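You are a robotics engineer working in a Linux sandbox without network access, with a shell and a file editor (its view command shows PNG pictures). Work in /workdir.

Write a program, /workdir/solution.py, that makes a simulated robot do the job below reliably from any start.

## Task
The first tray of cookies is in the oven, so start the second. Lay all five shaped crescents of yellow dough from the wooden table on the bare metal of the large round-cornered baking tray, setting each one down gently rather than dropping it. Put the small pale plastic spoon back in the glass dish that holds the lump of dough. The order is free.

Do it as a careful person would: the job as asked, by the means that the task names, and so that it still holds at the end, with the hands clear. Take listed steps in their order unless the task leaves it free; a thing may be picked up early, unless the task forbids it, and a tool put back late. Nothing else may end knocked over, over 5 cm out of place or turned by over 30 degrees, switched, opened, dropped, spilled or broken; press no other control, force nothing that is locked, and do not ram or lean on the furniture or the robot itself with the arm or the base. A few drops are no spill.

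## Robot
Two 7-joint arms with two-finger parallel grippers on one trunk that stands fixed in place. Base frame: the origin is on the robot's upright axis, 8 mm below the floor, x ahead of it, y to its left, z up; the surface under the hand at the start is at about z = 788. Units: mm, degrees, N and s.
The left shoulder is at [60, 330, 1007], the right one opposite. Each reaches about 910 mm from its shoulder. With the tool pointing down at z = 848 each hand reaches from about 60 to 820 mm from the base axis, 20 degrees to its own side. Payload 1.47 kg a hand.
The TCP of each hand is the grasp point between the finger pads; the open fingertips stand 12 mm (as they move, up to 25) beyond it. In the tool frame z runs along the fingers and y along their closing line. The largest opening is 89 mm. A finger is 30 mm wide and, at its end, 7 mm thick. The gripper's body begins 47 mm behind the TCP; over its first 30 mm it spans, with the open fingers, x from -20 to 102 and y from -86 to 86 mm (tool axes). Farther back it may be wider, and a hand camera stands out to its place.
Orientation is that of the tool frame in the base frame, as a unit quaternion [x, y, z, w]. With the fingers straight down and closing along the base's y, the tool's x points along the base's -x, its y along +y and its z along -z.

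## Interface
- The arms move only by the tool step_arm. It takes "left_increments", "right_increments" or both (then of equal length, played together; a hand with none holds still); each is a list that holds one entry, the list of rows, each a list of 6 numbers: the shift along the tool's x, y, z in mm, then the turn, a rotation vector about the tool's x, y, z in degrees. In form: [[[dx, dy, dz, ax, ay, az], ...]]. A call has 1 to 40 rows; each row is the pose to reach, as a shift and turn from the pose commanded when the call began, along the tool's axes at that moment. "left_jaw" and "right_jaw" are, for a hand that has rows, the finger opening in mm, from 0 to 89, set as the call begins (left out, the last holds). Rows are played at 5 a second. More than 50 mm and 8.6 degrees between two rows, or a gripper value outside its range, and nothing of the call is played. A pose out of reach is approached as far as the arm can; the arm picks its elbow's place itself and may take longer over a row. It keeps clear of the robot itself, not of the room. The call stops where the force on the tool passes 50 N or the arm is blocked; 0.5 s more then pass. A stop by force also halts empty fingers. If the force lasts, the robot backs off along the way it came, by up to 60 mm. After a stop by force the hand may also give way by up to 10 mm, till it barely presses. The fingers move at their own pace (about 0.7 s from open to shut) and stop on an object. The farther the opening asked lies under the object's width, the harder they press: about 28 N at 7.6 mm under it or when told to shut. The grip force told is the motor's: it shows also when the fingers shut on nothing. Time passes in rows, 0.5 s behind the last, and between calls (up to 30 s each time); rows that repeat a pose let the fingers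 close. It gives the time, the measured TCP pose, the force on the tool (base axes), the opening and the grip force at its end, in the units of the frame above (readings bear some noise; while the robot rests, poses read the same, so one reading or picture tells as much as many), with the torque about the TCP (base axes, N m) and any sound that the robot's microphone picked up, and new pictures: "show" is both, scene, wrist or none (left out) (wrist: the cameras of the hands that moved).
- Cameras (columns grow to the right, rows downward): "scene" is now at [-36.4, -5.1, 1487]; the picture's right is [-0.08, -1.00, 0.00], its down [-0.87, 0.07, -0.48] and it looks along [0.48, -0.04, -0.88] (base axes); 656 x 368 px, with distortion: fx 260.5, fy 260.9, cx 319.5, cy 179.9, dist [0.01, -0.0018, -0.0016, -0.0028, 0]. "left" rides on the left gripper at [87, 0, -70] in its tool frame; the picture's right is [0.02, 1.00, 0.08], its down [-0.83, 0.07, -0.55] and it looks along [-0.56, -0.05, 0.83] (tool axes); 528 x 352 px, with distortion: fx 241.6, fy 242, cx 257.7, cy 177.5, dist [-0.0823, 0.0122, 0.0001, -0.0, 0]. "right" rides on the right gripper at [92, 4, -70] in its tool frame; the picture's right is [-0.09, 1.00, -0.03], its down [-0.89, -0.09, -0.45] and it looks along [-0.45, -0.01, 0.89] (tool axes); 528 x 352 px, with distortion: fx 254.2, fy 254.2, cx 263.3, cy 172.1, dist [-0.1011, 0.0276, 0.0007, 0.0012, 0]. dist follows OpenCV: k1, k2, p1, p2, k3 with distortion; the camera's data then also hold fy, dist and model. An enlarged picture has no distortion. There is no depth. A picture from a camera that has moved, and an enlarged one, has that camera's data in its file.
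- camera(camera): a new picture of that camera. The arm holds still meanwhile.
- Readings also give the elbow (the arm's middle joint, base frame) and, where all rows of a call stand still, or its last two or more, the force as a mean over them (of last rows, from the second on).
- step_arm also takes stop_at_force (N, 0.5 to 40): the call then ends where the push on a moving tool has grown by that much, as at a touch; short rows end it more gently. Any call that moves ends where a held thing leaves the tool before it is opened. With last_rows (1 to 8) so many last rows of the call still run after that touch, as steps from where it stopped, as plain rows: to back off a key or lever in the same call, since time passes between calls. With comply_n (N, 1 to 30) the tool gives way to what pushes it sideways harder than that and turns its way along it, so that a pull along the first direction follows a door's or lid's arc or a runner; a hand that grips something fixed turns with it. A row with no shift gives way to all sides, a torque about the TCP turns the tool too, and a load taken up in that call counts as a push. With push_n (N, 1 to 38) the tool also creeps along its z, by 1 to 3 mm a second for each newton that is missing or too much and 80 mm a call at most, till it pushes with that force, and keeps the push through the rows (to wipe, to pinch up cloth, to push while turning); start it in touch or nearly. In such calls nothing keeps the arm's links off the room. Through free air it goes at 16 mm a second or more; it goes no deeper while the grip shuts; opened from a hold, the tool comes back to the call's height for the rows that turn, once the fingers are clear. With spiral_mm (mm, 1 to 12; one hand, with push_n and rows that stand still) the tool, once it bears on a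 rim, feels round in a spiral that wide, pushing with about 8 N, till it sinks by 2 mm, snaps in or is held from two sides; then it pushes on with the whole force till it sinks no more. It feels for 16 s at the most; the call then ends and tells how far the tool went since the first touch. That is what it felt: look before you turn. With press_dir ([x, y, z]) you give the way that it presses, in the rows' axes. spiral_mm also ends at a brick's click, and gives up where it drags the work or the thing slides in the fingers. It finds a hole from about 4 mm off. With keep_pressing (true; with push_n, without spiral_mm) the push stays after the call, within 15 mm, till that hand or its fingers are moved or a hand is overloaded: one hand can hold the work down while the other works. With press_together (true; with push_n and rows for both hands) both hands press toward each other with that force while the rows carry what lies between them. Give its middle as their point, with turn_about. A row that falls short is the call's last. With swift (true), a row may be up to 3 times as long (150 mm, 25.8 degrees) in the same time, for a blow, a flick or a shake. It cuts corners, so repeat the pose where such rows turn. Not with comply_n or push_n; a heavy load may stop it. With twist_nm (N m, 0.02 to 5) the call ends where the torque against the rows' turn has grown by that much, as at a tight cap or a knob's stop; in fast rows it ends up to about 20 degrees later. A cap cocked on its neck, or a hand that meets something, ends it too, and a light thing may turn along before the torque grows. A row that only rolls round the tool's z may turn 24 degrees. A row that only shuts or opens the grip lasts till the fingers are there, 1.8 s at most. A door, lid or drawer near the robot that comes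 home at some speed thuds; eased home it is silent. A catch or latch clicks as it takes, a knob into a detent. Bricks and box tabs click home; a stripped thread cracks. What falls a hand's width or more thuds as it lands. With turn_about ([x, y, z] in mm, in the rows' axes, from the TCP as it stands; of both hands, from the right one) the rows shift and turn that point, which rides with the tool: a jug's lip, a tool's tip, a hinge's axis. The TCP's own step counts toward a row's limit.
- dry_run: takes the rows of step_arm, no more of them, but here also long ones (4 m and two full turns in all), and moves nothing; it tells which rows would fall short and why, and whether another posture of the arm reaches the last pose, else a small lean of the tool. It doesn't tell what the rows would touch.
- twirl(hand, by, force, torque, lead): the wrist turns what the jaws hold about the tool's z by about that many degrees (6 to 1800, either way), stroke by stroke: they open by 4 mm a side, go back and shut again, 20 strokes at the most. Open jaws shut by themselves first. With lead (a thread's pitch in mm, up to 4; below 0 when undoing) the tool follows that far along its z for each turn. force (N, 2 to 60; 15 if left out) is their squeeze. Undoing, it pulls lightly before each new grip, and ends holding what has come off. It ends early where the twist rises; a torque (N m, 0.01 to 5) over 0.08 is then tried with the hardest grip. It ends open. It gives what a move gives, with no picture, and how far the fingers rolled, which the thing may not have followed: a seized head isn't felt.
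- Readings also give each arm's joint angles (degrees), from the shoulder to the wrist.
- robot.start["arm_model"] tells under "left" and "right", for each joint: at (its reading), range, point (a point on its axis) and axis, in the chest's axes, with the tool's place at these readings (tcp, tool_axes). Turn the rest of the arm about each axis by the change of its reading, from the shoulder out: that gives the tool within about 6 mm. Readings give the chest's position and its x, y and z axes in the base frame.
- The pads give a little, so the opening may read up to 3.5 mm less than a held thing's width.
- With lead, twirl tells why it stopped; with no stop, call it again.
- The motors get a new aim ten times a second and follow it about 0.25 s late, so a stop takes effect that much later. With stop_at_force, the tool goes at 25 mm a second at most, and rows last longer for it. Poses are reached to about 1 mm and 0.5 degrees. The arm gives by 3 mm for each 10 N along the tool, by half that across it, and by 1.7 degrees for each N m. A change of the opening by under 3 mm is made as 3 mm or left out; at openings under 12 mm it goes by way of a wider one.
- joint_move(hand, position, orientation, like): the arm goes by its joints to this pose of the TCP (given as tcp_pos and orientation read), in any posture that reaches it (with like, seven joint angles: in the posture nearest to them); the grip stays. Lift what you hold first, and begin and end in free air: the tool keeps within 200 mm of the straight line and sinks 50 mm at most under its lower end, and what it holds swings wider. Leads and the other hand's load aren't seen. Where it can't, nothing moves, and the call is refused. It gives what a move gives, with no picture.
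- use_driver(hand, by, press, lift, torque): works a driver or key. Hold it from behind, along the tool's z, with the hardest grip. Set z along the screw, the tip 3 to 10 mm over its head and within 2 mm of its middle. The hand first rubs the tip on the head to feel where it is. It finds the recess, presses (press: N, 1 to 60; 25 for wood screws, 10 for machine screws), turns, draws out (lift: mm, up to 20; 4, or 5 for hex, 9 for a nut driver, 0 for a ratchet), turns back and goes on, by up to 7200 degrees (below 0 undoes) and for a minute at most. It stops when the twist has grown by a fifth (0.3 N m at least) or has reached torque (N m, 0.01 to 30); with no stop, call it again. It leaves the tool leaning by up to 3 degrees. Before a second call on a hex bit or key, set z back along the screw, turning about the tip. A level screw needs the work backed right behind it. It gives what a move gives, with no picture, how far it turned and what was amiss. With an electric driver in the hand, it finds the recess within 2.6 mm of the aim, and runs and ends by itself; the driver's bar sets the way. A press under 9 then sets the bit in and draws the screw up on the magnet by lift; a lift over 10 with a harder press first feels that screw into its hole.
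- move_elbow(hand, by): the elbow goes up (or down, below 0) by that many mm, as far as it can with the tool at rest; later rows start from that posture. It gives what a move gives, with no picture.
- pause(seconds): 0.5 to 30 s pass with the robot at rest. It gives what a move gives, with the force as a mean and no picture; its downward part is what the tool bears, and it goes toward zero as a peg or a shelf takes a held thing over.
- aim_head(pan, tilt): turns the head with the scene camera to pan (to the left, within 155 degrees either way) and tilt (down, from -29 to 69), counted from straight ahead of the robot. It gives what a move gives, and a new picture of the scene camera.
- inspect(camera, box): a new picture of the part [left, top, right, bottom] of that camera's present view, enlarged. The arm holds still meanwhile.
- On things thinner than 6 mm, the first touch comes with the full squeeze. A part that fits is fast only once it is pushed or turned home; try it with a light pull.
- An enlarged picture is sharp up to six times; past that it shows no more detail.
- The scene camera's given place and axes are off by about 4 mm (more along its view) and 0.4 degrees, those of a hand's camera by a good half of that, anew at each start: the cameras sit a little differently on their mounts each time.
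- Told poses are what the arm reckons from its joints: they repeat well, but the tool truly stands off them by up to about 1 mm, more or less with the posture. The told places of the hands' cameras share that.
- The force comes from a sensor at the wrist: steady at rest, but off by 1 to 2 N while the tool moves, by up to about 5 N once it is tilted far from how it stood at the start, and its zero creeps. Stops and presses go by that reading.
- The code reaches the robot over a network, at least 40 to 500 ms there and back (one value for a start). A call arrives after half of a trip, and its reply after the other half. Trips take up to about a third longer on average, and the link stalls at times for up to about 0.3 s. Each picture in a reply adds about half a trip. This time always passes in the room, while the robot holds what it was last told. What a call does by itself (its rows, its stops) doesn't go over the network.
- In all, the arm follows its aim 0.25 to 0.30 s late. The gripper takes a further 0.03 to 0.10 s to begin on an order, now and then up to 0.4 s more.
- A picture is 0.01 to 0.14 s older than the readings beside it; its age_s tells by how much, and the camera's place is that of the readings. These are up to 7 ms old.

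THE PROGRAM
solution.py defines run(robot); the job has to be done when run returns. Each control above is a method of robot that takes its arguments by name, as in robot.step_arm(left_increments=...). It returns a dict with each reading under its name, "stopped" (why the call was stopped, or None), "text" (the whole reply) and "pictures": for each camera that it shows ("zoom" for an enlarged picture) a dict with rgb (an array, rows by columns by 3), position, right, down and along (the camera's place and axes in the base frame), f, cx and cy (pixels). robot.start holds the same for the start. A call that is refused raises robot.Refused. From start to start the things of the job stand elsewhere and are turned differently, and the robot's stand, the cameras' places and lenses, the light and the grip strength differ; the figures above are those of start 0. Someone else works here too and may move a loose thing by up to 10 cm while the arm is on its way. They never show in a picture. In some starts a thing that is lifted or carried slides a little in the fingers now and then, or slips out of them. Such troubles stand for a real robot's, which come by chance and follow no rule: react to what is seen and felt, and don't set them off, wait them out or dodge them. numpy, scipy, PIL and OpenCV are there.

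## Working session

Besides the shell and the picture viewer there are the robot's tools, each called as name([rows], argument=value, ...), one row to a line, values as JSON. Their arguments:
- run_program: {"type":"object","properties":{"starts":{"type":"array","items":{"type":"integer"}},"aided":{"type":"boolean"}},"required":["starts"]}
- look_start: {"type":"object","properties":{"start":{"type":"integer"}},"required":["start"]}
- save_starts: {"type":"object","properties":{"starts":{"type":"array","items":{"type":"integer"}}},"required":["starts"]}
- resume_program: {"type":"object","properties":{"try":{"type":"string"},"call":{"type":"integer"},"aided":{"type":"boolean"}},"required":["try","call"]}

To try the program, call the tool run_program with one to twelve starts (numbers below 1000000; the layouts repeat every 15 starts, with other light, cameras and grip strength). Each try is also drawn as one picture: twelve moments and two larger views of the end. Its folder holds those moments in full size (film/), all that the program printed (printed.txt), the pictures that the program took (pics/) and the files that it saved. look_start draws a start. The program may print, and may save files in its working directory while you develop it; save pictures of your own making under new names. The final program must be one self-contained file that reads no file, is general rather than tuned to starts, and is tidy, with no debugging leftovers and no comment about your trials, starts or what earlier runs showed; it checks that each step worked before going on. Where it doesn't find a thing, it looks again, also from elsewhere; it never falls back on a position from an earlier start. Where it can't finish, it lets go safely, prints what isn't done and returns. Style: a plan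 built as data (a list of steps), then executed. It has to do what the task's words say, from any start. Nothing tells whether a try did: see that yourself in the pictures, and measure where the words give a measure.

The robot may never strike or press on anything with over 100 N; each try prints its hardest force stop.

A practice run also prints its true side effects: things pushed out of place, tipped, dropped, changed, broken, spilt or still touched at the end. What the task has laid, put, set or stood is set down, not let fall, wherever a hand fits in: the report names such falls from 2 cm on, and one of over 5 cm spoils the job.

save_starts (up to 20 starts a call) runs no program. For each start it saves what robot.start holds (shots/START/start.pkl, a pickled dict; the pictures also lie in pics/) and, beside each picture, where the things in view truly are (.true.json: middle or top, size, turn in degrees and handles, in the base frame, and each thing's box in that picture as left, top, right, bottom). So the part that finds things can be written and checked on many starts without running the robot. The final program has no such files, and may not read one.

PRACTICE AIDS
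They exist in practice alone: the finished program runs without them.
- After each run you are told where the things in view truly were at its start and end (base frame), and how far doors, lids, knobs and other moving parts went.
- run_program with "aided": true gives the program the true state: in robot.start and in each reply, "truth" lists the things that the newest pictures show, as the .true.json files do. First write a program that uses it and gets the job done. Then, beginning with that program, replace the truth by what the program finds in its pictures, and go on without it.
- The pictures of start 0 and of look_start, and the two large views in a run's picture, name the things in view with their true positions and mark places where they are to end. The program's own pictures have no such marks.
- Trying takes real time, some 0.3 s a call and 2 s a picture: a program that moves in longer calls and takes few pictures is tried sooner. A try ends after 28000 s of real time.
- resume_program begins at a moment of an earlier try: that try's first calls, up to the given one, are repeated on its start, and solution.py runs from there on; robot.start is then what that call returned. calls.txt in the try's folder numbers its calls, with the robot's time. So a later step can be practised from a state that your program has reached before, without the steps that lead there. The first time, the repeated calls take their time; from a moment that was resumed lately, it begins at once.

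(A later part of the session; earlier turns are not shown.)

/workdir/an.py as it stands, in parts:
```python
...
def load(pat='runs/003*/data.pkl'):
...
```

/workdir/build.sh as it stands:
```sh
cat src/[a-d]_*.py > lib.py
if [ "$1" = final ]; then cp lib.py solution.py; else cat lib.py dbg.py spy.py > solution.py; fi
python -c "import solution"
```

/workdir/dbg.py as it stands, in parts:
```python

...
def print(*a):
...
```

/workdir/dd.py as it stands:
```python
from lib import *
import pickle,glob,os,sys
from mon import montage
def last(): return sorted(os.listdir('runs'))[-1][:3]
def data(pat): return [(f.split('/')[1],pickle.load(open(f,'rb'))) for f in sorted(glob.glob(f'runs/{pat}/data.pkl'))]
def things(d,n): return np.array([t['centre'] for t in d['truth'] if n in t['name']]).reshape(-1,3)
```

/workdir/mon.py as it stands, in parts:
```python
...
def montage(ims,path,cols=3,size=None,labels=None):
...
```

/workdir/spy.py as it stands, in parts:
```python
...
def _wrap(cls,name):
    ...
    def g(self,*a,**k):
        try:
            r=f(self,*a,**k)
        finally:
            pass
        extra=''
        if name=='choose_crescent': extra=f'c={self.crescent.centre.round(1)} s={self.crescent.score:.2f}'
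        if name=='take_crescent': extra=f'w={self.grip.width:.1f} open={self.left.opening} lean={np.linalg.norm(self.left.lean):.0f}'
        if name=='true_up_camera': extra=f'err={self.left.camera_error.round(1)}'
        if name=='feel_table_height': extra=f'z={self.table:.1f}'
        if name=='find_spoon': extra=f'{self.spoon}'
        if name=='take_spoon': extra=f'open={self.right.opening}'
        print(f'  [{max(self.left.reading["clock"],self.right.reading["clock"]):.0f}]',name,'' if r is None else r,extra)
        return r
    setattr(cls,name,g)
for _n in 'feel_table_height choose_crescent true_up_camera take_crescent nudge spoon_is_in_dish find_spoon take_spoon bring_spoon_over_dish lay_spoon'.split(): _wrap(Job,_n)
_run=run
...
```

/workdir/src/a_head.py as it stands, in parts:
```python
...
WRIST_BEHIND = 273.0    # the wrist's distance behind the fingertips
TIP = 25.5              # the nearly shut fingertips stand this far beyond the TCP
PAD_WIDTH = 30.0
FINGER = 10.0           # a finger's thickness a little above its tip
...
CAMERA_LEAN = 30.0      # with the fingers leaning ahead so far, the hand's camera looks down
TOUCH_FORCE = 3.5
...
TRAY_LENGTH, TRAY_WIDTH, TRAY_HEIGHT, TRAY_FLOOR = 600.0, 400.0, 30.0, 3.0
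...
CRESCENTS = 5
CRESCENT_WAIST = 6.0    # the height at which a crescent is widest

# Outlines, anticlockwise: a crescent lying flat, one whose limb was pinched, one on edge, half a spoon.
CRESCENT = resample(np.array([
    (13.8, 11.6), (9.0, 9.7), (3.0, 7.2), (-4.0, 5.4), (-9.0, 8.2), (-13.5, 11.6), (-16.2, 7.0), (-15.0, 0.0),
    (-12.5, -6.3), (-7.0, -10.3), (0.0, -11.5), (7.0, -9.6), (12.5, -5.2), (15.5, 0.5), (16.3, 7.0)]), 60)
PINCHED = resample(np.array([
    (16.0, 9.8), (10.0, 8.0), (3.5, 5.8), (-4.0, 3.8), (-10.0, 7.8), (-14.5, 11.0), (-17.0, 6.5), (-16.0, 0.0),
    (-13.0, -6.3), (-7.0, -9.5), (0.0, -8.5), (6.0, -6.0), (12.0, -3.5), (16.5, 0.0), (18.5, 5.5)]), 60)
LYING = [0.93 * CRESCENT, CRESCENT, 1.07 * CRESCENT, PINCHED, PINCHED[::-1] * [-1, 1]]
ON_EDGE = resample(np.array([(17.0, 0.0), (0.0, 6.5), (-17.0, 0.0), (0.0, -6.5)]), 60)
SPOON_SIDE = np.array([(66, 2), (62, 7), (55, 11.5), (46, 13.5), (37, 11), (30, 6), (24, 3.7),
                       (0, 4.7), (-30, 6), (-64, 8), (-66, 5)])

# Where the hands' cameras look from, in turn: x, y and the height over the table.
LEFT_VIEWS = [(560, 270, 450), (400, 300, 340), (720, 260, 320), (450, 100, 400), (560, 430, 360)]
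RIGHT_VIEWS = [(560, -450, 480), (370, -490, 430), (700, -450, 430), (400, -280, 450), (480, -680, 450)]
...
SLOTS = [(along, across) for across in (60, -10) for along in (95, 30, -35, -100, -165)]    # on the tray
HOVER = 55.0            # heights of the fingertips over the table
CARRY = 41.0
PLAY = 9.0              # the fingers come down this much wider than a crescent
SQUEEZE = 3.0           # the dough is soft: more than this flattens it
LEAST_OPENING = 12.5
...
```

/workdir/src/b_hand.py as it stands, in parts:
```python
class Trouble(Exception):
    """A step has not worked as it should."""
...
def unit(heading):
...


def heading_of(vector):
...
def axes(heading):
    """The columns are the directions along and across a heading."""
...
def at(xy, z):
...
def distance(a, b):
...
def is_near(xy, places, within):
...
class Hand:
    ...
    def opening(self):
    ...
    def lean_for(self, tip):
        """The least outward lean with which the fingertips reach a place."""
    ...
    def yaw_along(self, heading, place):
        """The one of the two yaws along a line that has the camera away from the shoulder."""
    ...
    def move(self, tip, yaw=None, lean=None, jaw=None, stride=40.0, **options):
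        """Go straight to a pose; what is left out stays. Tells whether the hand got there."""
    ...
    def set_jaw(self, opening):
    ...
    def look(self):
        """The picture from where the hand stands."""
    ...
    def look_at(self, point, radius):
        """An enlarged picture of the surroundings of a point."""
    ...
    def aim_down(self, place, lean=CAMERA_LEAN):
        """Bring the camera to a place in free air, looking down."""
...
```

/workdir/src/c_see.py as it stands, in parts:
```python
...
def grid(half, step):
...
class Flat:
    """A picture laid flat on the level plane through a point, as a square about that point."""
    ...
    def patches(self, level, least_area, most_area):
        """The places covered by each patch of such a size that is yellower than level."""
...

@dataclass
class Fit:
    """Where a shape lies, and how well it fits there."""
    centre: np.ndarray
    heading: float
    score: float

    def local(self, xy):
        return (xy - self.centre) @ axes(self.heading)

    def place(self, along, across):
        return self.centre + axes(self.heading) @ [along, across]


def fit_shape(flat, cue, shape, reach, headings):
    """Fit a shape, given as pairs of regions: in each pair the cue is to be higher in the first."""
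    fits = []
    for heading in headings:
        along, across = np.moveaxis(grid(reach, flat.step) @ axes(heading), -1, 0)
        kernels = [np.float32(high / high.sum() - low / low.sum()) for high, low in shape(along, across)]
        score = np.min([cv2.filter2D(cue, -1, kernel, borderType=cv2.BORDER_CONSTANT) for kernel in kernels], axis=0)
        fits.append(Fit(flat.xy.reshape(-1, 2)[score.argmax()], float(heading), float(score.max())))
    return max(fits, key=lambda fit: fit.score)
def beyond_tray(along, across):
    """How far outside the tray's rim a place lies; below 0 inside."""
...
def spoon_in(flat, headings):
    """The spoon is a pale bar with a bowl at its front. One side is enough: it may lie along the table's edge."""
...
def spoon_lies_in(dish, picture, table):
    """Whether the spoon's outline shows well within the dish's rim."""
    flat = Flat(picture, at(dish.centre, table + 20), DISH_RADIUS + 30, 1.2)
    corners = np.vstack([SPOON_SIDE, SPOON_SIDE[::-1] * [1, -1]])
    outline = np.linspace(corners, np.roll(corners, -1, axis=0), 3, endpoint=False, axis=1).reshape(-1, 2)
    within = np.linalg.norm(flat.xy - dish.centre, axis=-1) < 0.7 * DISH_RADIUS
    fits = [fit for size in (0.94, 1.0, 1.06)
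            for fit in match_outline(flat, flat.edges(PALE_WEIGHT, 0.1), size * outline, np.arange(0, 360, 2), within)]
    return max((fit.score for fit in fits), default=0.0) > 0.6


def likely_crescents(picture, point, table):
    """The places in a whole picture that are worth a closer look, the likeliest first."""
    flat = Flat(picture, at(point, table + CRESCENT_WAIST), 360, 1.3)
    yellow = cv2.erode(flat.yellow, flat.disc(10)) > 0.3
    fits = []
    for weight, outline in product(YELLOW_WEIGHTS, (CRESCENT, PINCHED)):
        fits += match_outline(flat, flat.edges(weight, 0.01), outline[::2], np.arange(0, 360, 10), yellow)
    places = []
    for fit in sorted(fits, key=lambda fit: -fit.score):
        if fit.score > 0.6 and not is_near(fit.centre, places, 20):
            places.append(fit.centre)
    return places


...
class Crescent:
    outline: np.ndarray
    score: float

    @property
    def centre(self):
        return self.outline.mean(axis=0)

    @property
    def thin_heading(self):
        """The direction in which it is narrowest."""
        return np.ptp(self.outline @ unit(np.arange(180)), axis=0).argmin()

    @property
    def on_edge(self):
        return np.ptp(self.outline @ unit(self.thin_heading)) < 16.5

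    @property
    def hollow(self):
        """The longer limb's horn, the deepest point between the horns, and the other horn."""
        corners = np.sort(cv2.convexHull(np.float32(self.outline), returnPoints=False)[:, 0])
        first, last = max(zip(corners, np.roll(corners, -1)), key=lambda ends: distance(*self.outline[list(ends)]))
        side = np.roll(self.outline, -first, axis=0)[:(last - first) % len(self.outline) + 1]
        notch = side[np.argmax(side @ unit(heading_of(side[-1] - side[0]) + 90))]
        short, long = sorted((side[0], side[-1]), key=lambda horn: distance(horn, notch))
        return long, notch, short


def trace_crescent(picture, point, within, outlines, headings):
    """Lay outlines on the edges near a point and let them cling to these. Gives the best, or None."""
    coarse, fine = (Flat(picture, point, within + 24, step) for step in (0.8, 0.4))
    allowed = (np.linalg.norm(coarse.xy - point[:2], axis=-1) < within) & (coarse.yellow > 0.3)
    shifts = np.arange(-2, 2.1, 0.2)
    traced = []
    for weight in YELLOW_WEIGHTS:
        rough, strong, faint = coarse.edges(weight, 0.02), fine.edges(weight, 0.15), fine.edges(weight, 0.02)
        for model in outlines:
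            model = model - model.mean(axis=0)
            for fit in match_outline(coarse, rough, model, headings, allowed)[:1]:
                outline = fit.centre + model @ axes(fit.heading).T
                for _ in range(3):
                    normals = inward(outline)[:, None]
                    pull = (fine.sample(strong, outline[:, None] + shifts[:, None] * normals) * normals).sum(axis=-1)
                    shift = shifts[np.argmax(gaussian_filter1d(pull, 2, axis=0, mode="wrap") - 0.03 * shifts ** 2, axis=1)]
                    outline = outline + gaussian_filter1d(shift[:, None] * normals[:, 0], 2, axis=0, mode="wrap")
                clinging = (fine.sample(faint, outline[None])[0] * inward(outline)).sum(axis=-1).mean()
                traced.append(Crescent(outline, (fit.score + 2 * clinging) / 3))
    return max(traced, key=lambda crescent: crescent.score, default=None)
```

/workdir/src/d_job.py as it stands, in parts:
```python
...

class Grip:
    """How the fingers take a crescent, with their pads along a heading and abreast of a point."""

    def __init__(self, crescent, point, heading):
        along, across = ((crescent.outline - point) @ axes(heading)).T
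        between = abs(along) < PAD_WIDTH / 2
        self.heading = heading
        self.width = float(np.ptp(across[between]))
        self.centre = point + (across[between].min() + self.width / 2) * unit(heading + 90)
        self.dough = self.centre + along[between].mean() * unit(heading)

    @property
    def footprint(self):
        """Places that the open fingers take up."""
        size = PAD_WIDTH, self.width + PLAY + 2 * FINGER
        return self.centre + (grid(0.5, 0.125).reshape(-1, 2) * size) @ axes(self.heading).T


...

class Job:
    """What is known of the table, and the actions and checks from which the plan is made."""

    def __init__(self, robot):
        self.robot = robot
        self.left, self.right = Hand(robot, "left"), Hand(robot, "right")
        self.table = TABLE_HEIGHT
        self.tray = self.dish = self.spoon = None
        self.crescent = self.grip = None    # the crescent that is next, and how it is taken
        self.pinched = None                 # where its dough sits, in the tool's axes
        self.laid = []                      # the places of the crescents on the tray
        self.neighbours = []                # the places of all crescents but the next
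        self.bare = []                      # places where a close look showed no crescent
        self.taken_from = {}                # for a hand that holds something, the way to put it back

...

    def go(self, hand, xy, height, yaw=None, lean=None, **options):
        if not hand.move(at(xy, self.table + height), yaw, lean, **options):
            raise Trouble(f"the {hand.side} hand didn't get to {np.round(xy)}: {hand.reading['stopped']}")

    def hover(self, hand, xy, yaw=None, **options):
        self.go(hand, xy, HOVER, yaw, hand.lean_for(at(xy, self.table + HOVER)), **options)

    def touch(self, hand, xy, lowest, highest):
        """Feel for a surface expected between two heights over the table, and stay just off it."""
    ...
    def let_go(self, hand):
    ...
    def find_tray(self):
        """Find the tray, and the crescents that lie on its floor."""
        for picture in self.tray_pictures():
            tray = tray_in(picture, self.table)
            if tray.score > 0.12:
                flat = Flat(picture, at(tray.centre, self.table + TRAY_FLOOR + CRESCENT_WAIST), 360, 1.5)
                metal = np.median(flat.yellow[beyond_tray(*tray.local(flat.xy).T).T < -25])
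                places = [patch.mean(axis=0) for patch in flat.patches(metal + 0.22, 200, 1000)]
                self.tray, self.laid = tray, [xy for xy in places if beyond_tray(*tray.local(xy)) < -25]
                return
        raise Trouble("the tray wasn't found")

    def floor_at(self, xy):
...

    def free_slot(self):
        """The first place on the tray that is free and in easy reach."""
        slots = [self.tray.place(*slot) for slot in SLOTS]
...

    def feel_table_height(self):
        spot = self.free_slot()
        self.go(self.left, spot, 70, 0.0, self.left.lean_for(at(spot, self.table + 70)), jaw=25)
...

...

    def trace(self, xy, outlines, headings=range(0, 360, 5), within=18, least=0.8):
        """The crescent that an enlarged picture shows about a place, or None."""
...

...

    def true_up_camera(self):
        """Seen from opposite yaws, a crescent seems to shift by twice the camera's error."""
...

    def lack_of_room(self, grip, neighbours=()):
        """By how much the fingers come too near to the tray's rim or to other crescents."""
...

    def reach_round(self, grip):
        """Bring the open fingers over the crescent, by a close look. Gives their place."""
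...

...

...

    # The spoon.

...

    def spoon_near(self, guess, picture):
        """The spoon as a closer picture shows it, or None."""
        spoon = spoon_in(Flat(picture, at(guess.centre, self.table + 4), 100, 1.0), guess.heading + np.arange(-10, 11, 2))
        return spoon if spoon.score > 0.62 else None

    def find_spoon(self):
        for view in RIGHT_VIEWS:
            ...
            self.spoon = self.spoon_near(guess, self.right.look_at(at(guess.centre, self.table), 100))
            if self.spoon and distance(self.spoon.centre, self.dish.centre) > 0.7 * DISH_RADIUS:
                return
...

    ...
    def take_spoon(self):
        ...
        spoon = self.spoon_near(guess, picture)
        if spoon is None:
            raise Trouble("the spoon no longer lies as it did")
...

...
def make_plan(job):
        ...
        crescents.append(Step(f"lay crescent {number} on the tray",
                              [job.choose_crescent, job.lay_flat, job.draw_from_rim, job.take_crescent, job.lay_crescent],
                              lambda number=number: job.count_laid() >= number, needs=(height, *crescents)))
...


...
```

View /workdir/v/m0.png

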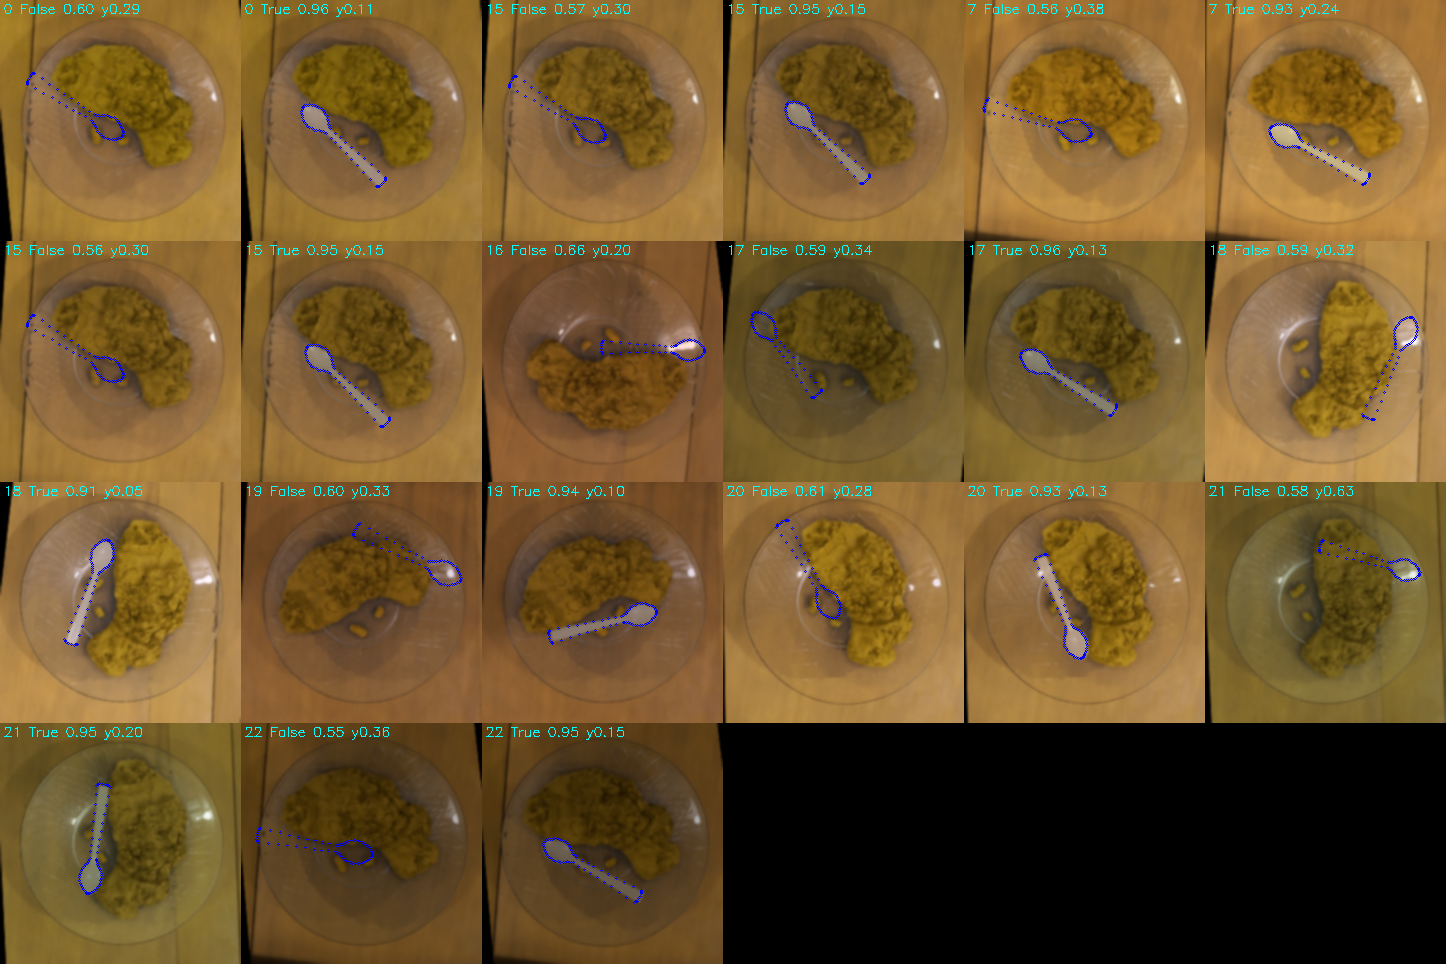

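```bash
cd /workdir && cp -r src src_limb && python - <<'E'
p='src/d_job.py';s=open(p).read()
def rep(a,b,new):
    global s
    i=s.index(a);s=s[:i]+new+s[s.index(b,i):]
def sub(a,b):
    global s
    assert a in s,a
    s=s.replace(a,b)
rep("class Grip","class Job",'''@dataclass
class Grip:
    """Where the fingers come down: their middle, the heading along their pads, and their opening."""
    centre: np.ndarray
    heading: float
    opening: float

    @property
    def footprint(self):
        size = PAD_WIDTH, self.opening + 2 * FINGER
        return self.centre + (grid(0.5, 0.125).reshape(-1, 2) * size) @ axes(self.heading).T


def grip_on(crescent, turn=0, shift=0):
    """The fingers round a crescent. Unturned, they meet its two flanks and spare the horns, which would cling."""
    heading = crescent.heading + 85 + turn
    across = (crescent.outline - crescent.centre) @ unit(heading + 90)
    middle = crescent.centre + axes(heading) @ [shift, (across.min() + across.max()) / 2]
    return Grip(middle, heading, np.ptp(across) + PLAY)


''')
rep("        self.crescent = self.grip = None","        self.laid =",'''        self.dough_level = None             # what is yellower than this on the tray is dough
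        self.crescent = None                # the crescent that is next
''')
rep("    def go(","    def hover",'''    def go(self, hand, xy, height, yaw=None, lean=None, **options):
        if not hand.move(at(xy, self.table + height), yaw, lean, **options):
            why = hand.reading["stopped"] or "it fell short"
            if "left the tool" in why:
                self.let_go(hand)
            raise Trouble(f"the {hand.side} hand didn't get to {np.round(xy[:2])}: {why}")

''')
rep("                metal = np.median","                return",'''                self.dough_level = np.median(flat.yellow[beyond_tray(*tray.local(flat.xy).T).T < -25]) + 0.22
                places = [patch.mean(axis=0) for patch in flat.patches(self.dough_level, 200, 1000)]
                self.tray, self.laid = tray, [xy for xy in places if beyond_tray(*tray.local(xy)) < -25]
''')
rep("    def free_slot","    def feel_table",'''    def free_slots(self):
        """The free places on the tray, those in easy reach first."""
        slots = [xy for slot in SLOTS if not is_near(xy := self.tray.place(*slot), self.laid, 50)]
        return sorted(slots, key=lambda xy: np.linalg.norm(self.left.lean_for(at(xy, self.table + HOVER))))

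''')
sub("spot = self.free_slot()","spot = self.free_slots()[0]")
rep("    def trace(self","    def true_up_camera",'''    def trace(self, xy, outlines=OUTLINES, headings=range(0, 360, 5), within=18):
        """What is most like a crescent about a place, in an enlarged picture."""
        point = at(xy, self.table + self.floor_at(xy) + CRESCENT_WAIST)
        return trace_crescent(self.left.look_at(point, 46), point, within, outlines, headings)

    def trace_from_above(self, xy):
        lean = np.interp(distance(xy, self.left.shoulder), [350, 600], [15, CAMERA_LEAN])
        self.left.aim_down(at(xy, self.table + 340), lean)
        return self.trace(xy)

    def crescent_shift(self):
        """How far the chosen crescent seems to lie from where it was traced."""
        seen = self.trace(self.crescent.centre, [self.crescent.outline], range(-30, 31, 5))
        if seen.score < LIKELY or abs(seen.heading) > 15:
            raise Trouble("the crescent no longer lies as it did")
        return seen.centre - self.crescent.centre

    def choose_crescent(self):
        """Find a crescent that isn't laid yet: the first sure one, or else the likeliest of all views."""
        missing = max(CRESCENTS - len(self.laid), 1)
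        best = LIKELY
        for view in LEFT_VIEWS:
            places = [xy for xy in likely_crescents(self.view(self.left, *view), view, self.table)
                      if not is_near(xy, self.laid, 25) and distance(xy, self.left.shoulder) < 840]
            places.sort(key=lambda xy: is_near(xy, self.bare, 15))
            for xy in places[:missing + 3]:
                crescent = self.trace_from_above(xy)
                if crescent.score > best:
                    self.crescent, best = crescent, crescent.score
                    self.neighbours = [other for other in places[:missing] if other is not xy] + self.laid
                if crescent.score > SURE:
                    return
                if crescent.score < LIKELY:
                    self.bare.append(xy)
        if best == LIKELY:
            raise Trouble("no crescent was found on the table")

''')
rep("    def reach_round","    # The spoon.",'''    def reach_for(self, grip):
        """Bring the fingers over their place at the crescent, by a close look. Gives that place."""
        hand = self.left
        self.hover(hand, self.crescent.centre, hand.yaw_along(grip.heading, grip.centre), jaw=55)
        xy = grip.centre + self.crescent_shift()
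        self.hover(hand, xy, jaw=grip.opening)
        return xy

    def nudge(self, fingers, heading, travel, height=1.5):
        """Push the crescent a little way with the fingers, and trace it anew."""
        hand, xy = self.left, self.reach_for(fingers)
        height += self.touch(hand, xy, -5, 24) - self.table
        for part in (0, travel, travel - 5):
            self.go(hand, xy + part * unit(heading), height, stride=5, stop_at_force=2 * TOUCH_FORCE)
        self.go(hand, hand.tip, HOVER, stride=8)
        self.crescent = self.trace_from_above(self.crescent.centre + (travel - 5) * unit(heading))
        if self.crescent.score < LIKELY:
            raise Trouble("the crescent isn't where it was pushed to")

    def lay_flat(self):
        """Tip over a crescent that stands on edge, with a stroke that would pass over one that lies."""
        crescent = self.crescent
        if crescent.on_edge:
            heading = max((crescent.heading + 90, crescent.heading - 90),
                          key=lambda heading: unit(heading) @ (self.tray.centre - crescent.centre))
            self.nudge(Grip(crescent.centre - 24 * unit(heading), heading + 90, 2), heading, 45, 13.5)

    def draw_from_rim(self):
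        """Make room for the fingers at a crescent that lies near the tray's rim."""
        crescent = self.crescent
        if self.lack_of_room(grip_on(crescent)):
            away = max(self.tray.heading + np.arange(0, 360, 90),
                       key=lambda heading: abs(beyond_tray(*self.tray.local(crescent.centre + unit(heading)))))
            cages = [grip_on(crescent, away - crescent.heading + turn, shift)
                     for turn, shift in product((5, -20, 30, -40, 50), (0, -6, 6))]
            cage = min(cages, key=lambda grip: self.lack_of_room(grip, self.neighbours))
            if self.lack_of_room(cage, self.neighbours) < 4:
                self.nudge(cage, away, 25)

    def draw_near(self):
        """Draw a far crescent to where the hand can take it without leaning."""
        crescent, hand = self.crescent, self.left
        inward = heading_of(hand.shoulder[:2] - crescent.centre)
        too_far = distance(crescent.centre, hand.shoulder) - UPRIGHT_REACH
        if too_far > 0:
            behind = ((crescent.centre - crescent.outline) @ unit(inward)).max() + PAD_WIDTH / 2 + 7
            self.nudge(Grip(crescent.centre - behind * unit(inward), inward, 13), inward, too_far + 25)

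    def take_crescent(self):
        hand = self.left
        grips = [(abs(turn) / 10 + abs(shift) / 4, grip_on(self.crescent, turn, shift))
                 for turn, shift in product(range(-90, 90, 10), (0, -4, 4, -8, 8))]
        _, grip = min(grips, key=lambda pair: pair[0] + 2 * self.lack_of_room(pair[1], self.neighbours))
        xy = self.reach_for(grip)
        self.touch(hand, xy, -5, 18)
        hand.set_jaw(max(grip.opening - PLAY - SQUEEZE, LEAST_OPENING))
        self.taken_from[hand] = at(xy, self.table + CARRY), hand.yaw, hand.lean
        self.go(hand, xy, CARRY, stride=8)
        if self.trace(self.crescent.centre, within=10).score > SURE:
            self.let_go(hand)
            raise Trouble("the crescent has stayed on the table")

    def bring_crescent_over_tray(self):
        """Stop short of a free place to see that it is bare, then go over it."""
        hand = self.left
        for slot in self.free_slots():
            outward = heading_of(slot - hand.shoulder[:2])
            lean = hand.lean_for(at(slot, self.table + HOVER))
            self.go(hand, slot - 60 * unit(outward), CARRY, outward, lean, stride=25)
            floor = Flat(hand.look(), at(slot, self.table + TRAY_FLOOR + CRESCENT_WAIST), 26, 1.0)
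            if not floor.patches(self.dough_level, 40, np.inf):
                self.go(hand, slot, CARRY, stride=25)
                return
        raise Trouble("no bare place was seen on the tray")

    def lay_crescent(self):
        hand = self.left
        dough = hand.tip - CRESCENT_WAIST * hand.frame[:, 2]
        held = Flat(hand.look(), dough, 14, 0.5).patches(self.dough_level, 60, np.inf)
        self.touch(hand, hand.tip, TRAY_FLOOR - 6, TRAY_FLOOR + 12)
        self.let_go(hand)
        if not held:
            raise Trouble("the crescent was lost on the way")

    def lay_all_flat(self):
        for xy in self.laid:
            self.crescent = self.trace_from_above(xy)
            if self.crescent.score > LIKELY:
                self.lay_flat()

''')
sub("[job.choose_crescent, job.lay_flat, job.draw_from_rim, job.take_crescent, job.lay_crescent],","""[job.choose_crescent, job.draw_near, job.draw_from_rim, job.take_crescent,
                               job.bring_crescent_over_tray, job.lay_crescent],""")
open(p,'w').write(s)

p='src/a_head.py';s=open(p).read()
rep("# Outlines","CRESCENT = re","# Outlines, anticlockwise: a crescent as shaped, one that a grip has bent, one on edge, and half a spoon.\n")
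rep("PINCHED =","ON_EDGE =",'''BENT = resample(np.array([
    (11.2, 11.5), (7.5, 9.0), (2.5, 6.0), (-3.0, 4.0), (-6.0, 7.0), (-8.4, 11.3), (-11.5, 6.5), (-13.3, 0.0),
    (-12.3, -6.5), (-7.5, -11.3), (-0.5, -12.8), (6.5, -10.8), (11.5, -5.5), (13.3, 0.5), (13.2, 6.5)]), 60)
''')
sub("SPOON_SIDE = ","""OUTLINES = (0.93 * CRESCENT, CRESCENT, 1.07 * CRESCENT, ON_EDGE,
            BENT * [1.1, 1], BENT, BENT * [0.87, 1.06], BENT[::-1] * [-1, 1])
SPOON_SIDE = """)
sub("(17.0, 0.0), (0.0, 6.5), (-17.0, 0.0), (0.0, -6.5)","(14.5, 0.0), (0.0, 7.0), (-14.5, 0.0), (0.0, -7.0)")
sub("\n# Where the hands' cameras","LIKELY, SURE = 0.7, 0.83    # how well an outline has to fit\n\n# Where the hands' cameras")
sub("SQUEEZE = 3.0           # the dough is soft: more than this flattens it","SQUEEZE = 8.5           # the dough is soft: it gives this much before it is held")
sub("TIP = 25.5","UPRIGHT_REACH = 712.0   # shoulder to fingertips on the table, level, with the fingers about upright\nTIP = 25.5")
open(p,'w').write(s)

p='src/c_see.py';s=open(p).read()
sub("(CRESCENT, PINCHED)","(CRESCENT, BENT)")
sub("default=0.0) > 0.6","default=0.0) > 0.78")
sub("    outline: np.ndarray\n    score","    outline: np.ndarray\n    heading: float      # from horn to horn\n    score")
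rep("    @property\n    def thin_heading","def trace_crescent",'''    @property
    def on_edge(self):
        return np.ptp(self.outline @ unit(self.heading + 90)) < 18.5


''')
sub(" Gives the best, or None."," Gives the best.")
sub("Crescent(outline, (fit","Crescent(outline, fit.heading, (fit")
sub("default=None)","default=Crescent(point[:2] + CRESCENT, 0.0, 0.0))")
open(p,'w').write(s)
p='spy.py';s=open(p).read()
sub("w={self.grip.width:.1f} ","")
sub("        if name=='true_up","        if name=='touch': r0=r;print(f'   touch {r-self.table:.1f}');return r\n        if name=='nudge': extra=f'{a[1:]} c={self.crescent.centre.round(1)} s={self.crescent.score:.2f}'\n        if name=='true_up")
sub("'feel_table_height choose","'touch feel_table_height choose")
open(p,'w').write(s)
E
sh build.sh; cat > t12.py <<'E'
from dd import *
import json
H=[]
for f in glob.glob('shots/*/pics/*scene*.true.json'):
    T=json.load(open(f));T=T if isinstance(T,list) else [v for v in T.values() if isinstance(v,list)][0]
    H+=[(t['name'][-5:],*t['size']) for t in T if 'dish' in t['name'] or 'tray' in t['name'] or 'spoon' in t['name']]
for n in set(h[0] for h in H):
    a=np.array([h[1:] for h in H if h[0]==n]);print(n,len(a),a.min(0),a.max(0))
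for n,D in data('016*'):
    for d in D:
        if 'bring_spoon_over_dish' in d['stack']: print([np.round(np.array(t['foot_top_z'])-d['tip'][2],1) for t in d['truth'] if 'spoon' in t['name']])
for n,D in data('017*'):
    for d in D:
        if 'take_spoon' in d['stack']: print(n,spoon_in(Flat(d['p'],at(d['tip'],d['z0']+4),100,1.5),np.arange(0,360,2)))
E
python t12.py
```

```text
 tray 60 [400. 600.  30.] [400. 600.  30.]
 dish 60 [229. 229.  43.] [229. 229.  43.]
spoon 60 [132.  27.   8.] [132.  27.   8.]
[array([-5.1,  8.9])]
[array([-6.,  7.])]
[array([-4.9,  7.1])]
017_start15 Fit(centre=array([ 328.52290993, -398.08027212]), heading=96.0, score=0.8510298728942871)
017_start17 Fit(centre=array([ 310.6483593, -455.4183593]), heading=90.0, score=0.8859759569168091)
017_start18 Fit(centre=array([ 283.58805139, -412.45039178]), heading=306.0, score=0.8750411868095398)
017_start19 Fit(centre=array([ 224.39215374, -524.98310442]), heading=250.0, score=0.841602087020874)
017_start20 Fit(centre=array([ 343.9858754 , -407.70414359]), heading=314.0, score=0.9169855117797852)
017_start21 Fit(centre=array([ 411.08956335, -561.61208623]), heading=210.0, score=0.858208417892456)
017_start22 Fit(centre=array([ 332.1510122, -486.8461661]), heading=94.0, score=0.6341395974159241)
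017_start22 Fit(centre=array([ 332.40417129, -486.86973423]), heading=94.0, score=0.6213217973709106)
```

```bash
cd /workdir && cat > ed.py <<'E'
class Ed:
    def __init__(s,p): s.p='src/'+p;s.s=open(s.p).read()
    def rep(s,a,b,new):
        i=s.s.index(a);s.s=s.s[:i]+new+s.s[s.s.index(b,i):];open(s.p,'w').write(s.s)
    def sub(s,a,b):
        assert a in s.s,a
        s.s=s.s.replace(a,b);open(s.p,'w').write(s.s)
E
python - <<'E'
from ed import Ed
e=Ed('d_job.py')
e.rep("        held = Flat(","    def lay_all_flat",'''        if not Flat(hand.look(), dough, 14, 0.5).patches(self.dough_level, 60, np.inf):
            self.let_go(hand)
            raise Trouble("the crescent was lost on the way")
        self.touch(hand, hand.tip, TRAY_FLOOR - 6, TRAY_FLOOR + 12)
        self.let_go(hand)

''')
e.rep("    def spoon_near","    def find_spoon",'''    def spoon_near(self, guess, picture):
        """What is most like the spoon about a guess, in a closer picture."""
        flat = Flat(picture, at(guess.centre, self.table + 4), 100, 1.0)
        return spoon_in(flat, guess.heading + np.arange(-10, 11, 2))

''')
e.sub("if self.spoon and distance","if self.spoon.score > 0.62 and distance")
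e.sub("        if spoon is None:","        if spoon.score < 0.45 or distance(spoon.centre, guess.centre) > 25:")
E
sh build.sh; cat > lg.sh <<'E'
R=${1:-$(ls runs | tail -1 | cut -c1-3)}
for f in runs/$R*; do echo "== $f touch $(grep '   touch' $f/log.txt | awk '{printf "%s ",$2}') open $(grep -o 'open=[0-9.]*' $f/log.txt | cut -c6- | tr '\n' ' ')"; grep -v -e '   touch' -e feel_table -e choose_cr -e true_up -e take_ -e _spoon -e spoon_is $f/log.txt | cut -c1-170 | uniq -c | cut -c6- | head -14; done
E
```

```text
(no output)
```

run_program(starts=[15,16,21,23,24,25])

```text
start 15: the program ran to its end; ended at 1144 s after 730 calls; force stops 0; side effects: none; picture: runs/021_start15/film.png
truly, at the start (base frame, mm): dough crescent middle [520.0, 373.0, 794.0]; round-cornered baking tray middle [607.0, 5.0, 803.0], turned -84.0 degrees; dough crescent middle [541.0, 276.0, 794.0]; dough crescent middle [751.0, 257.0, 794.0]; dough crescent middle [602.0, 291.0, 794.0]; dough crescent middle [359.0, 350.0, 794.0]; plastic spoon middle [332.0, -398.0, 790.0], turned -85.0 degrees; glass dish middle [535.0, -389.0, 810.0], turned -72.0 degrees; dough bit middle [506.0, -369.0, 798.0]; dough bit middle [539.0, -362.0, 797.0]
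truly, at the end (base frame, mm): dough crescent middle [572.0, 86.0, 797.0]; round-cornered baking tray middle [607.0, 5.0, 803.0], turned -84.0 degrees; dough crescent middle [693.0, 79.0, 797.0]; dough crescent middle [747.0, 276.0, 794.0]; dough crescent middle [627.0, 72.0, 797.0]; dough crescent middle [504.0, 55.0, 797.0]; plastic spoon middle [515.0, -360.0, 804.0], turned 44.0 degrees; glass dish middle [535.0, -389.0, 810.0], turned -72.0 degrees; dough lump middle [548.0, -410.0, 808.0]; mixer speed slider middle [721.0, -648.0, 942.0], slid to 0.0 (shut 0.0, open 24.0); dough bit middle [506.0, -369.0, 798.0]; dough bit middle [539.0, -362.0, 797.0]; hand mixer middle [692.0, -652.0, 863.0], turned -83.0 degrees
truly, parts that move: mixer speed slider slides from 0 (shut) to 24 (open) mm: 0 at the start, 0 to 0 on the way, 0 at the end

start 16: the program ran to its end; ended at 397 s after 209 calls; force stops 0; side effects: none; picture: runs/021_start16/film.png
truly, at the start (base frame, mm): dough crescent middle [576.0, 409.0, 785.0]; round-cornered baking tray middle [613.0, 21.0, 794.0], turned 98.0 degrees; dough crescent middle [528.0, 388.0, 785.0]; dough crescent middle [455.0, 261.0, 785.0]; dough crescent middle [710.0, 428.0, 785.0]; dough crescent middle [472.0, 375.0, 785.0]; plastic spoon middle [416.0, -414.0, 781.0], turned -32.0 degrees; glass dish middle [748.0, -378.0, 801.0], turned 77.0 degrees
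truly, at the end (base frame, mm): dough crescent middle [506.0, 66.0, 788.0]; round-cornered baking tray middle [613.0, 21.0, 794.0], turned 98.0 degrees; dough crescent middle [699.0, 94.0, 788.0]; dough crescent middle [633.0, 86.0, 788.0]; dough crescent middle [441.0, 56.0, 788.0]; dough crescent middle [576.0, 75.0, 788.0]; plastic spoon middle [755.0, -405.0, 793.0], turned 9.0 degrees; glass dish middle [748.0, -378.0, 801.0], turned 77.0 degrees; mixer speed slider middle [731.0, -609.0, 933.0], slid to 0.0 (shut 0.0, open 24.0); hand mixer middle [703.0, -615.0, 854.0], turned -80.0 degrees; dough bit middle [731.0, -399.0, 788.0]; dough lump middle [748.0, -353.0, 799.0]; dough bit middle [763.0, -410.0, 789.0]
truly, parts that move: mixer speed slider slides from 0 (shut) to 24 (open) mm: 0 at the start, 0 to 0 on the way, 0 at the end; left mixer spindle turns from 0 (shut) to 360 (open) degrees: 0 at the start, 0 to 0 on the way, 0 at the end

start 21: the program ran to its end; ended at 404 s after 234 calls; force stops 0; side effects: none; picture: runs/021_start21/film.png
truly, at the start (base frame, mm): dough crescent middle [278.0, 282.0, 788.0]; round-cornered baking tray middle [567.0, -32.0, 797.0], turned -95.0 degrees; dough crescent middle [414.0, 237.0, 788.0]; dough crescent middle [763.0, 222.0, 788.0]; dough crescent middle [808.0, 346.0, 788.0]; dough crescent middle [347.0, 229.0, 788.0]; plastic spoon middle [413.0, -561.0, 784.0], turned 29.0 degrees; glass dish middle [658.0, -446.0, 804.0], turned -14.0 degrees; dough bit middle [638.0, -429.0, 791.0]; dough bit middle [626.0, -461.0, 792.0]; dough lump middle [683.0, -447.0, 802.0]
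truly, at the end (base frame, mm): dough crescent middle [608.0, 25.0, 791.0]; round-cornered baking tray middle [567.0, -32.0, 797.0], turned -95.0 degrees; dough crescent middle [673.0, 18.0, 791.0]; dough crescent middle [414.0, 43.0, 791.0]; dough crescent middle [468.0, 2.0, 791.0]; dough crescent middle [544.0, 31.0, 791.0]; plastic spoon middle [624.0, -452.0, 797.0], turned -88.0 degrees; glass dish middle [658.0, -446.0, 804.0], turned -14.0 degrees; mixer speed slider middle [634.0, -689.0, 936.0], slid to 0.0 (shut 0.0, open 24.0); dough bit middle [626.0, -461.0, 792.0]; dough bit middle [638.0, -429.0, 791.0]; dough lump middle [683.0, -447.0, 802.0]; hand mixer middle [605.0, -691.0, 857.0], turned -88.0 degrees
truly, parts that move: mixer speed slider slides from 0 (shut) to 24 (open) mm: 0 at the start, 0 to 0 on the way, 0 at the end

start 23: the program ran to its end; ended at 452 s after 233 calls; force stops 0; side effects: none; picture: runs/021_start23/film.png
truly, at the start (base frame, mm): dough crescent middle [467.0, 244.0, 778.0]; round-cornered baking tray middle [637.0, -124.0, 788.0], turned -90.0 degrees; dough crescent middle [585.0, 166.0, 778.0]; dough crescent middle [791.0, 165.0, 778.0]; dough crescent middle [787.0, 216.0, 778.0]; dough crescent middle [445.0, 183.0, 778.0]; plastic spoon middle [400.0, -514.0, 775.0], turned 50.0 degrees; glass dish middle [649.0, -492.0, 794.0], turned 16.0 degrees
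truly, at the end (base frame, mm): dough crescent middle [547.0, -64.0, 781.0]; round-cornered baking tray middle [637.0, -124.0, 788.0], turned -90.0 degrees; dough crescent middle [607.0, -62.0, 781.0]; dough crescent middle [478.0, -131.0, 781.0]; dough crescent middle [483.0, -65.0, 781.0]; dough crescent middle [547.0, -137.0, 781.0]; plastic spoon middle [630.0, -512.0, 786.0], turned -53.0 degrees; glass dish middle [649.0, -492.0, 794.0], turned 16.0 degrees; dough bit middle [622.0, -486.0, 782.0]; dough lump middle [671.0, -479.0, 792.0]; dough bit middle [628.0, -520.0, 783.0]; mixer speed slider middle [678.0, -785.0, 927.0], slid to 0.0 (shut 0.0, open 24.0)
truly, parts that move: mixer speed slider slides from 0 (shut) to 24 (open) mm: 0 at the start, 0 to 0 on the way, 0 at the end

start 24: the program ran to its end; ended at 392 s after 224 calls; force stops 0; side effects: none; picture: runs/021_start24/film.png
truly, at the start (base frame, mm): dough crescent middle [525.0, 248.0, 788.0]; round-cornered baking tray middle [596.0, -155.0, 797.0], turned -92.0 degrees; dough crescent middle [626.0, 170.0, 788.0]; dough crescent middle [812.0, 116.0, 788.0]; dough crescent middle [666.0, 84.0, 788.0]; dough crescent middle [354.0, 193.0, 788.0]; plastic spoon middle [335.0, -653.0, 784.0], turned 92.0 degrees; glass dish middle [560.0, -520.0, 804.0], turned -101.0 degrees; dough bit middle [545.0, -488.0, 792.0]; dough bit middle [577.0, -499.0, 791.0]
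truly, at the end (base frame, mm): dough crescent middle [500.0, -89.0, 791.0]; round-cornered baking tray middle [596.0, -155.0, 797.0], turned -92.0 degrees; dough crescent middle [564.0, -90.0, 791.0]; dough crescent middle [497.0, -157.0, 791.0]; dough crescent middle [439.0, -89.0, 791.0]; dough crescent middle [562.0, -161.0, 791.0]; plastic spoon middle [553.0, -493.0, 796.0], turned -170.0 degrees; glass dish middle [560.0, -520.0, 804.0], turned -101.0 degrees; dough bit middle [545.0, -488.0, 792.0]; dough lump middle [561.0, -545.0, 802.0]; dough bit middle [577.0, -499.0, 791.0]; mixer speed slider middle [612.0, -818.0, 936.0], slid to 0.0 (shut 0.0, open 24.0)
truly, parts that move: mixer speed slider slides from 0 (shut) to 24 (open) mm: 0 at the start, 0 to 0 on the way, 0 at the end

start 25: the program ran to its end; ended at 350 s after 212 calls; force stops 0; side effects: none; picture: runs/021_start25/film.png
truly, at the start (base frame, mm): dough crescent middle [360.0, 337.0, 794.0]; round-cornered baking tray middle [567.0, 30.0, 803.0], turned 95.0 degrees; dough crescent middle [545.0, 287.0, 794.0]; dough crescent middle [592.0, 338.0, 793.0]; dough crescent middle [733.0, 359.0, 794.0]; dough crescent middle [483.0, 390.0, 794.0]; plastic spoon middle [328.0, -541.0, 790.0], turned -68.0 degrees; glass dish middle [567.0, -366.0, 810.0], turned -66.0 degrees
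truly, at the end (base frame, mm): dough crescent middle [654.0, 101.0, 797.0]; round-cornered baking tray middle [567.0, 30.0, 803.0], turned 95.0 degrees; dough crescent middle [597.0, 94.0, 797.0]; dough crescent middle [467.0, 82.0, 796.0]; dough crescent middle [397.0, 82.0, 797.0]; dough crescent middle [531.0, 89.0, 797.0]; plastic spoon middle [542.0, -338.0, 804.0], turned 45.0 degrees; glass dish middle [567.0, -366.0, 810.0], turned -66.0 degrees; mixer speed slider middle [714.0, -606.0, 942.0], slid to 0.0 (shut 0.0, open 24.0); dough lump middle [582.0, -386.0, 808.0]; dough bit middle [536.0, -349.0, 798.0]; dough bit middle [568.0, -339.0, 797.0]; hand mixer middle [685.0, -613.0, 863.0], turned -79.0 degrees
truly, parts that move: mixer speed slider slides from 0 (shut) to 24 (open) mm: 0 at the start, 0 to 0 on the way, 0 at the end
```

```bash
cd /workdir && sh lg.sh
```

```text
== runs/021_start15 touch 6.2 -1.2 2.7 -1.1 2.9 -1.2 3.1 -0.9 -1.1 3.0 -0.1 19.6  open 23.6 23.6 22.8 23.6 11.2 
 1   [194] nudge  (np.float64(96.0), 25) c=[750.3 275.6] s=0.83
 1 lay crescent 4 on the tray: the crescent no longer lies as it did
12 lay crescent 5 on the tray: the crescent no longer lies as it did
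 1 Not done: lay crescent 5 on the tray; see that the crescents lie flat
== runs/021_start16 touch -2.5 -1.3 3.1 -1.1 3.0 -1.3 3.0 -1.2 2.9 -1.3 3.0 -0.3 20.9  open 21.9 22.4 24.0 24.3 23.5 11.1 
 1 All done.
== runs/021_start21 touch -0.7 -0.6 3.1 -0.5 3.1 -0.8 3.3 4.0 -0.9 3.1 2.6 -0.6 3.4 1.0 20.3  open 24.8 24.1 24.5 23.8 22.7 11.2 
 1   [211] nudge  (-178.78349462820177, 59.7809405208875) c=[758.6 346.3] s=0.96
 1   [279] nudge  (171.05157232672573, 26.73170825738066) c=[756.7 217.4] s=0.97
 1 All done.
== runs/021_start23 touch -8.4 -1.3 3.1 -1.3 2.9 3.8 -1.0 2.9 -1.4 3.0 4.9 -0.8 2.9 -1.3 18.5  open 24.8 24.8 23.9 23.9 22.0 11.2 
 1   [185] nudge  (171.12658991561568, 48.74366691681075) c=[749.9 219.6] s=0.98
 1   [314] nudge  (167.05216034387377, 65.12790124758658) c=[744.6 167.1] s=0.98
 1 All done.
== runs/021_start24 touch -0.2 -1.1 2.8 -1.0 3.1 -1.1 3.1 -0.9 2.9 6.3 -1.1 3.0 0.1 21.5  open 23.9 22.8 24.3 23.9 22.8 11.2 
 1   [262] nudge  (164.32769987685546, 95.3659213590729) c=[742.1 144.9] s=0.98
 1 All done.
== runs/021_start25 touch 4.5 -0.3 3.3 -1.0 3.3 0.0 4.5 -0.5 3.4 -1.1 3.5 0.3 20.4  open 23.6 23.6 24.0 22.3 22.8 11.2 
 1 All done.
```

```bash
cd /workdir && cat > t7.py <<'E'
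from dd import *
n,D=data('021_start15')[0]
ims=[];lab=[]
def draw(d,c,pt):
    f=Flat(d['p'],pt,36,.25);im=f.rgb.copy()
    if c is not None:
        for q in c.outline: cv2.circle(im,tuple(int(v) for v in (q-f.xy[0,0])/.25),1,(0,0,255))
    return im
top=None
for i,d in enumerate(D):
    pt=at([750,270],d['z0']+6)
    if len(ims)>=10: break
    if 'trace_from_above' in d['stack'] and distance(d['p']['position'],pt)<25:
        top=trace_crescent(d['p'],pt,18,OUTLINES,np.arange(0,360,5));ims.append(draw(d,top,pt));lab.append(f'{i} top {top.score:.2f} {top.heading}')
    elif 'crescent_shift' in d['stack'] and distance(d['tip'],pt)<25:
        c=trace_crescent(d['p'],pt,18,[top.outline],np.arange(-30,31,5));ims.append(draw(d,c,pt));lab.append(f'{i} hov {c.score:.2f} {c.heading}')
for s,xy in ((15,(572,86)),(21,(468,2))):
    n,D=data(f'021_start{s}')[0];pt=at(xy,D[-1]['z0']+9)
    for d in [d for d in D if 'tray_pictures' in d['stack']][-1:]+[d for d in D if 'trace_from_above' in d['stack'] and distance(d['p']['position'],pt)<25]:
        ims.append(draw(d,None,pt));lab.append(s)
montage(ims,'v/m0.png',5,labels=lab)
E
python t7.py
```

```text
(no output)
```

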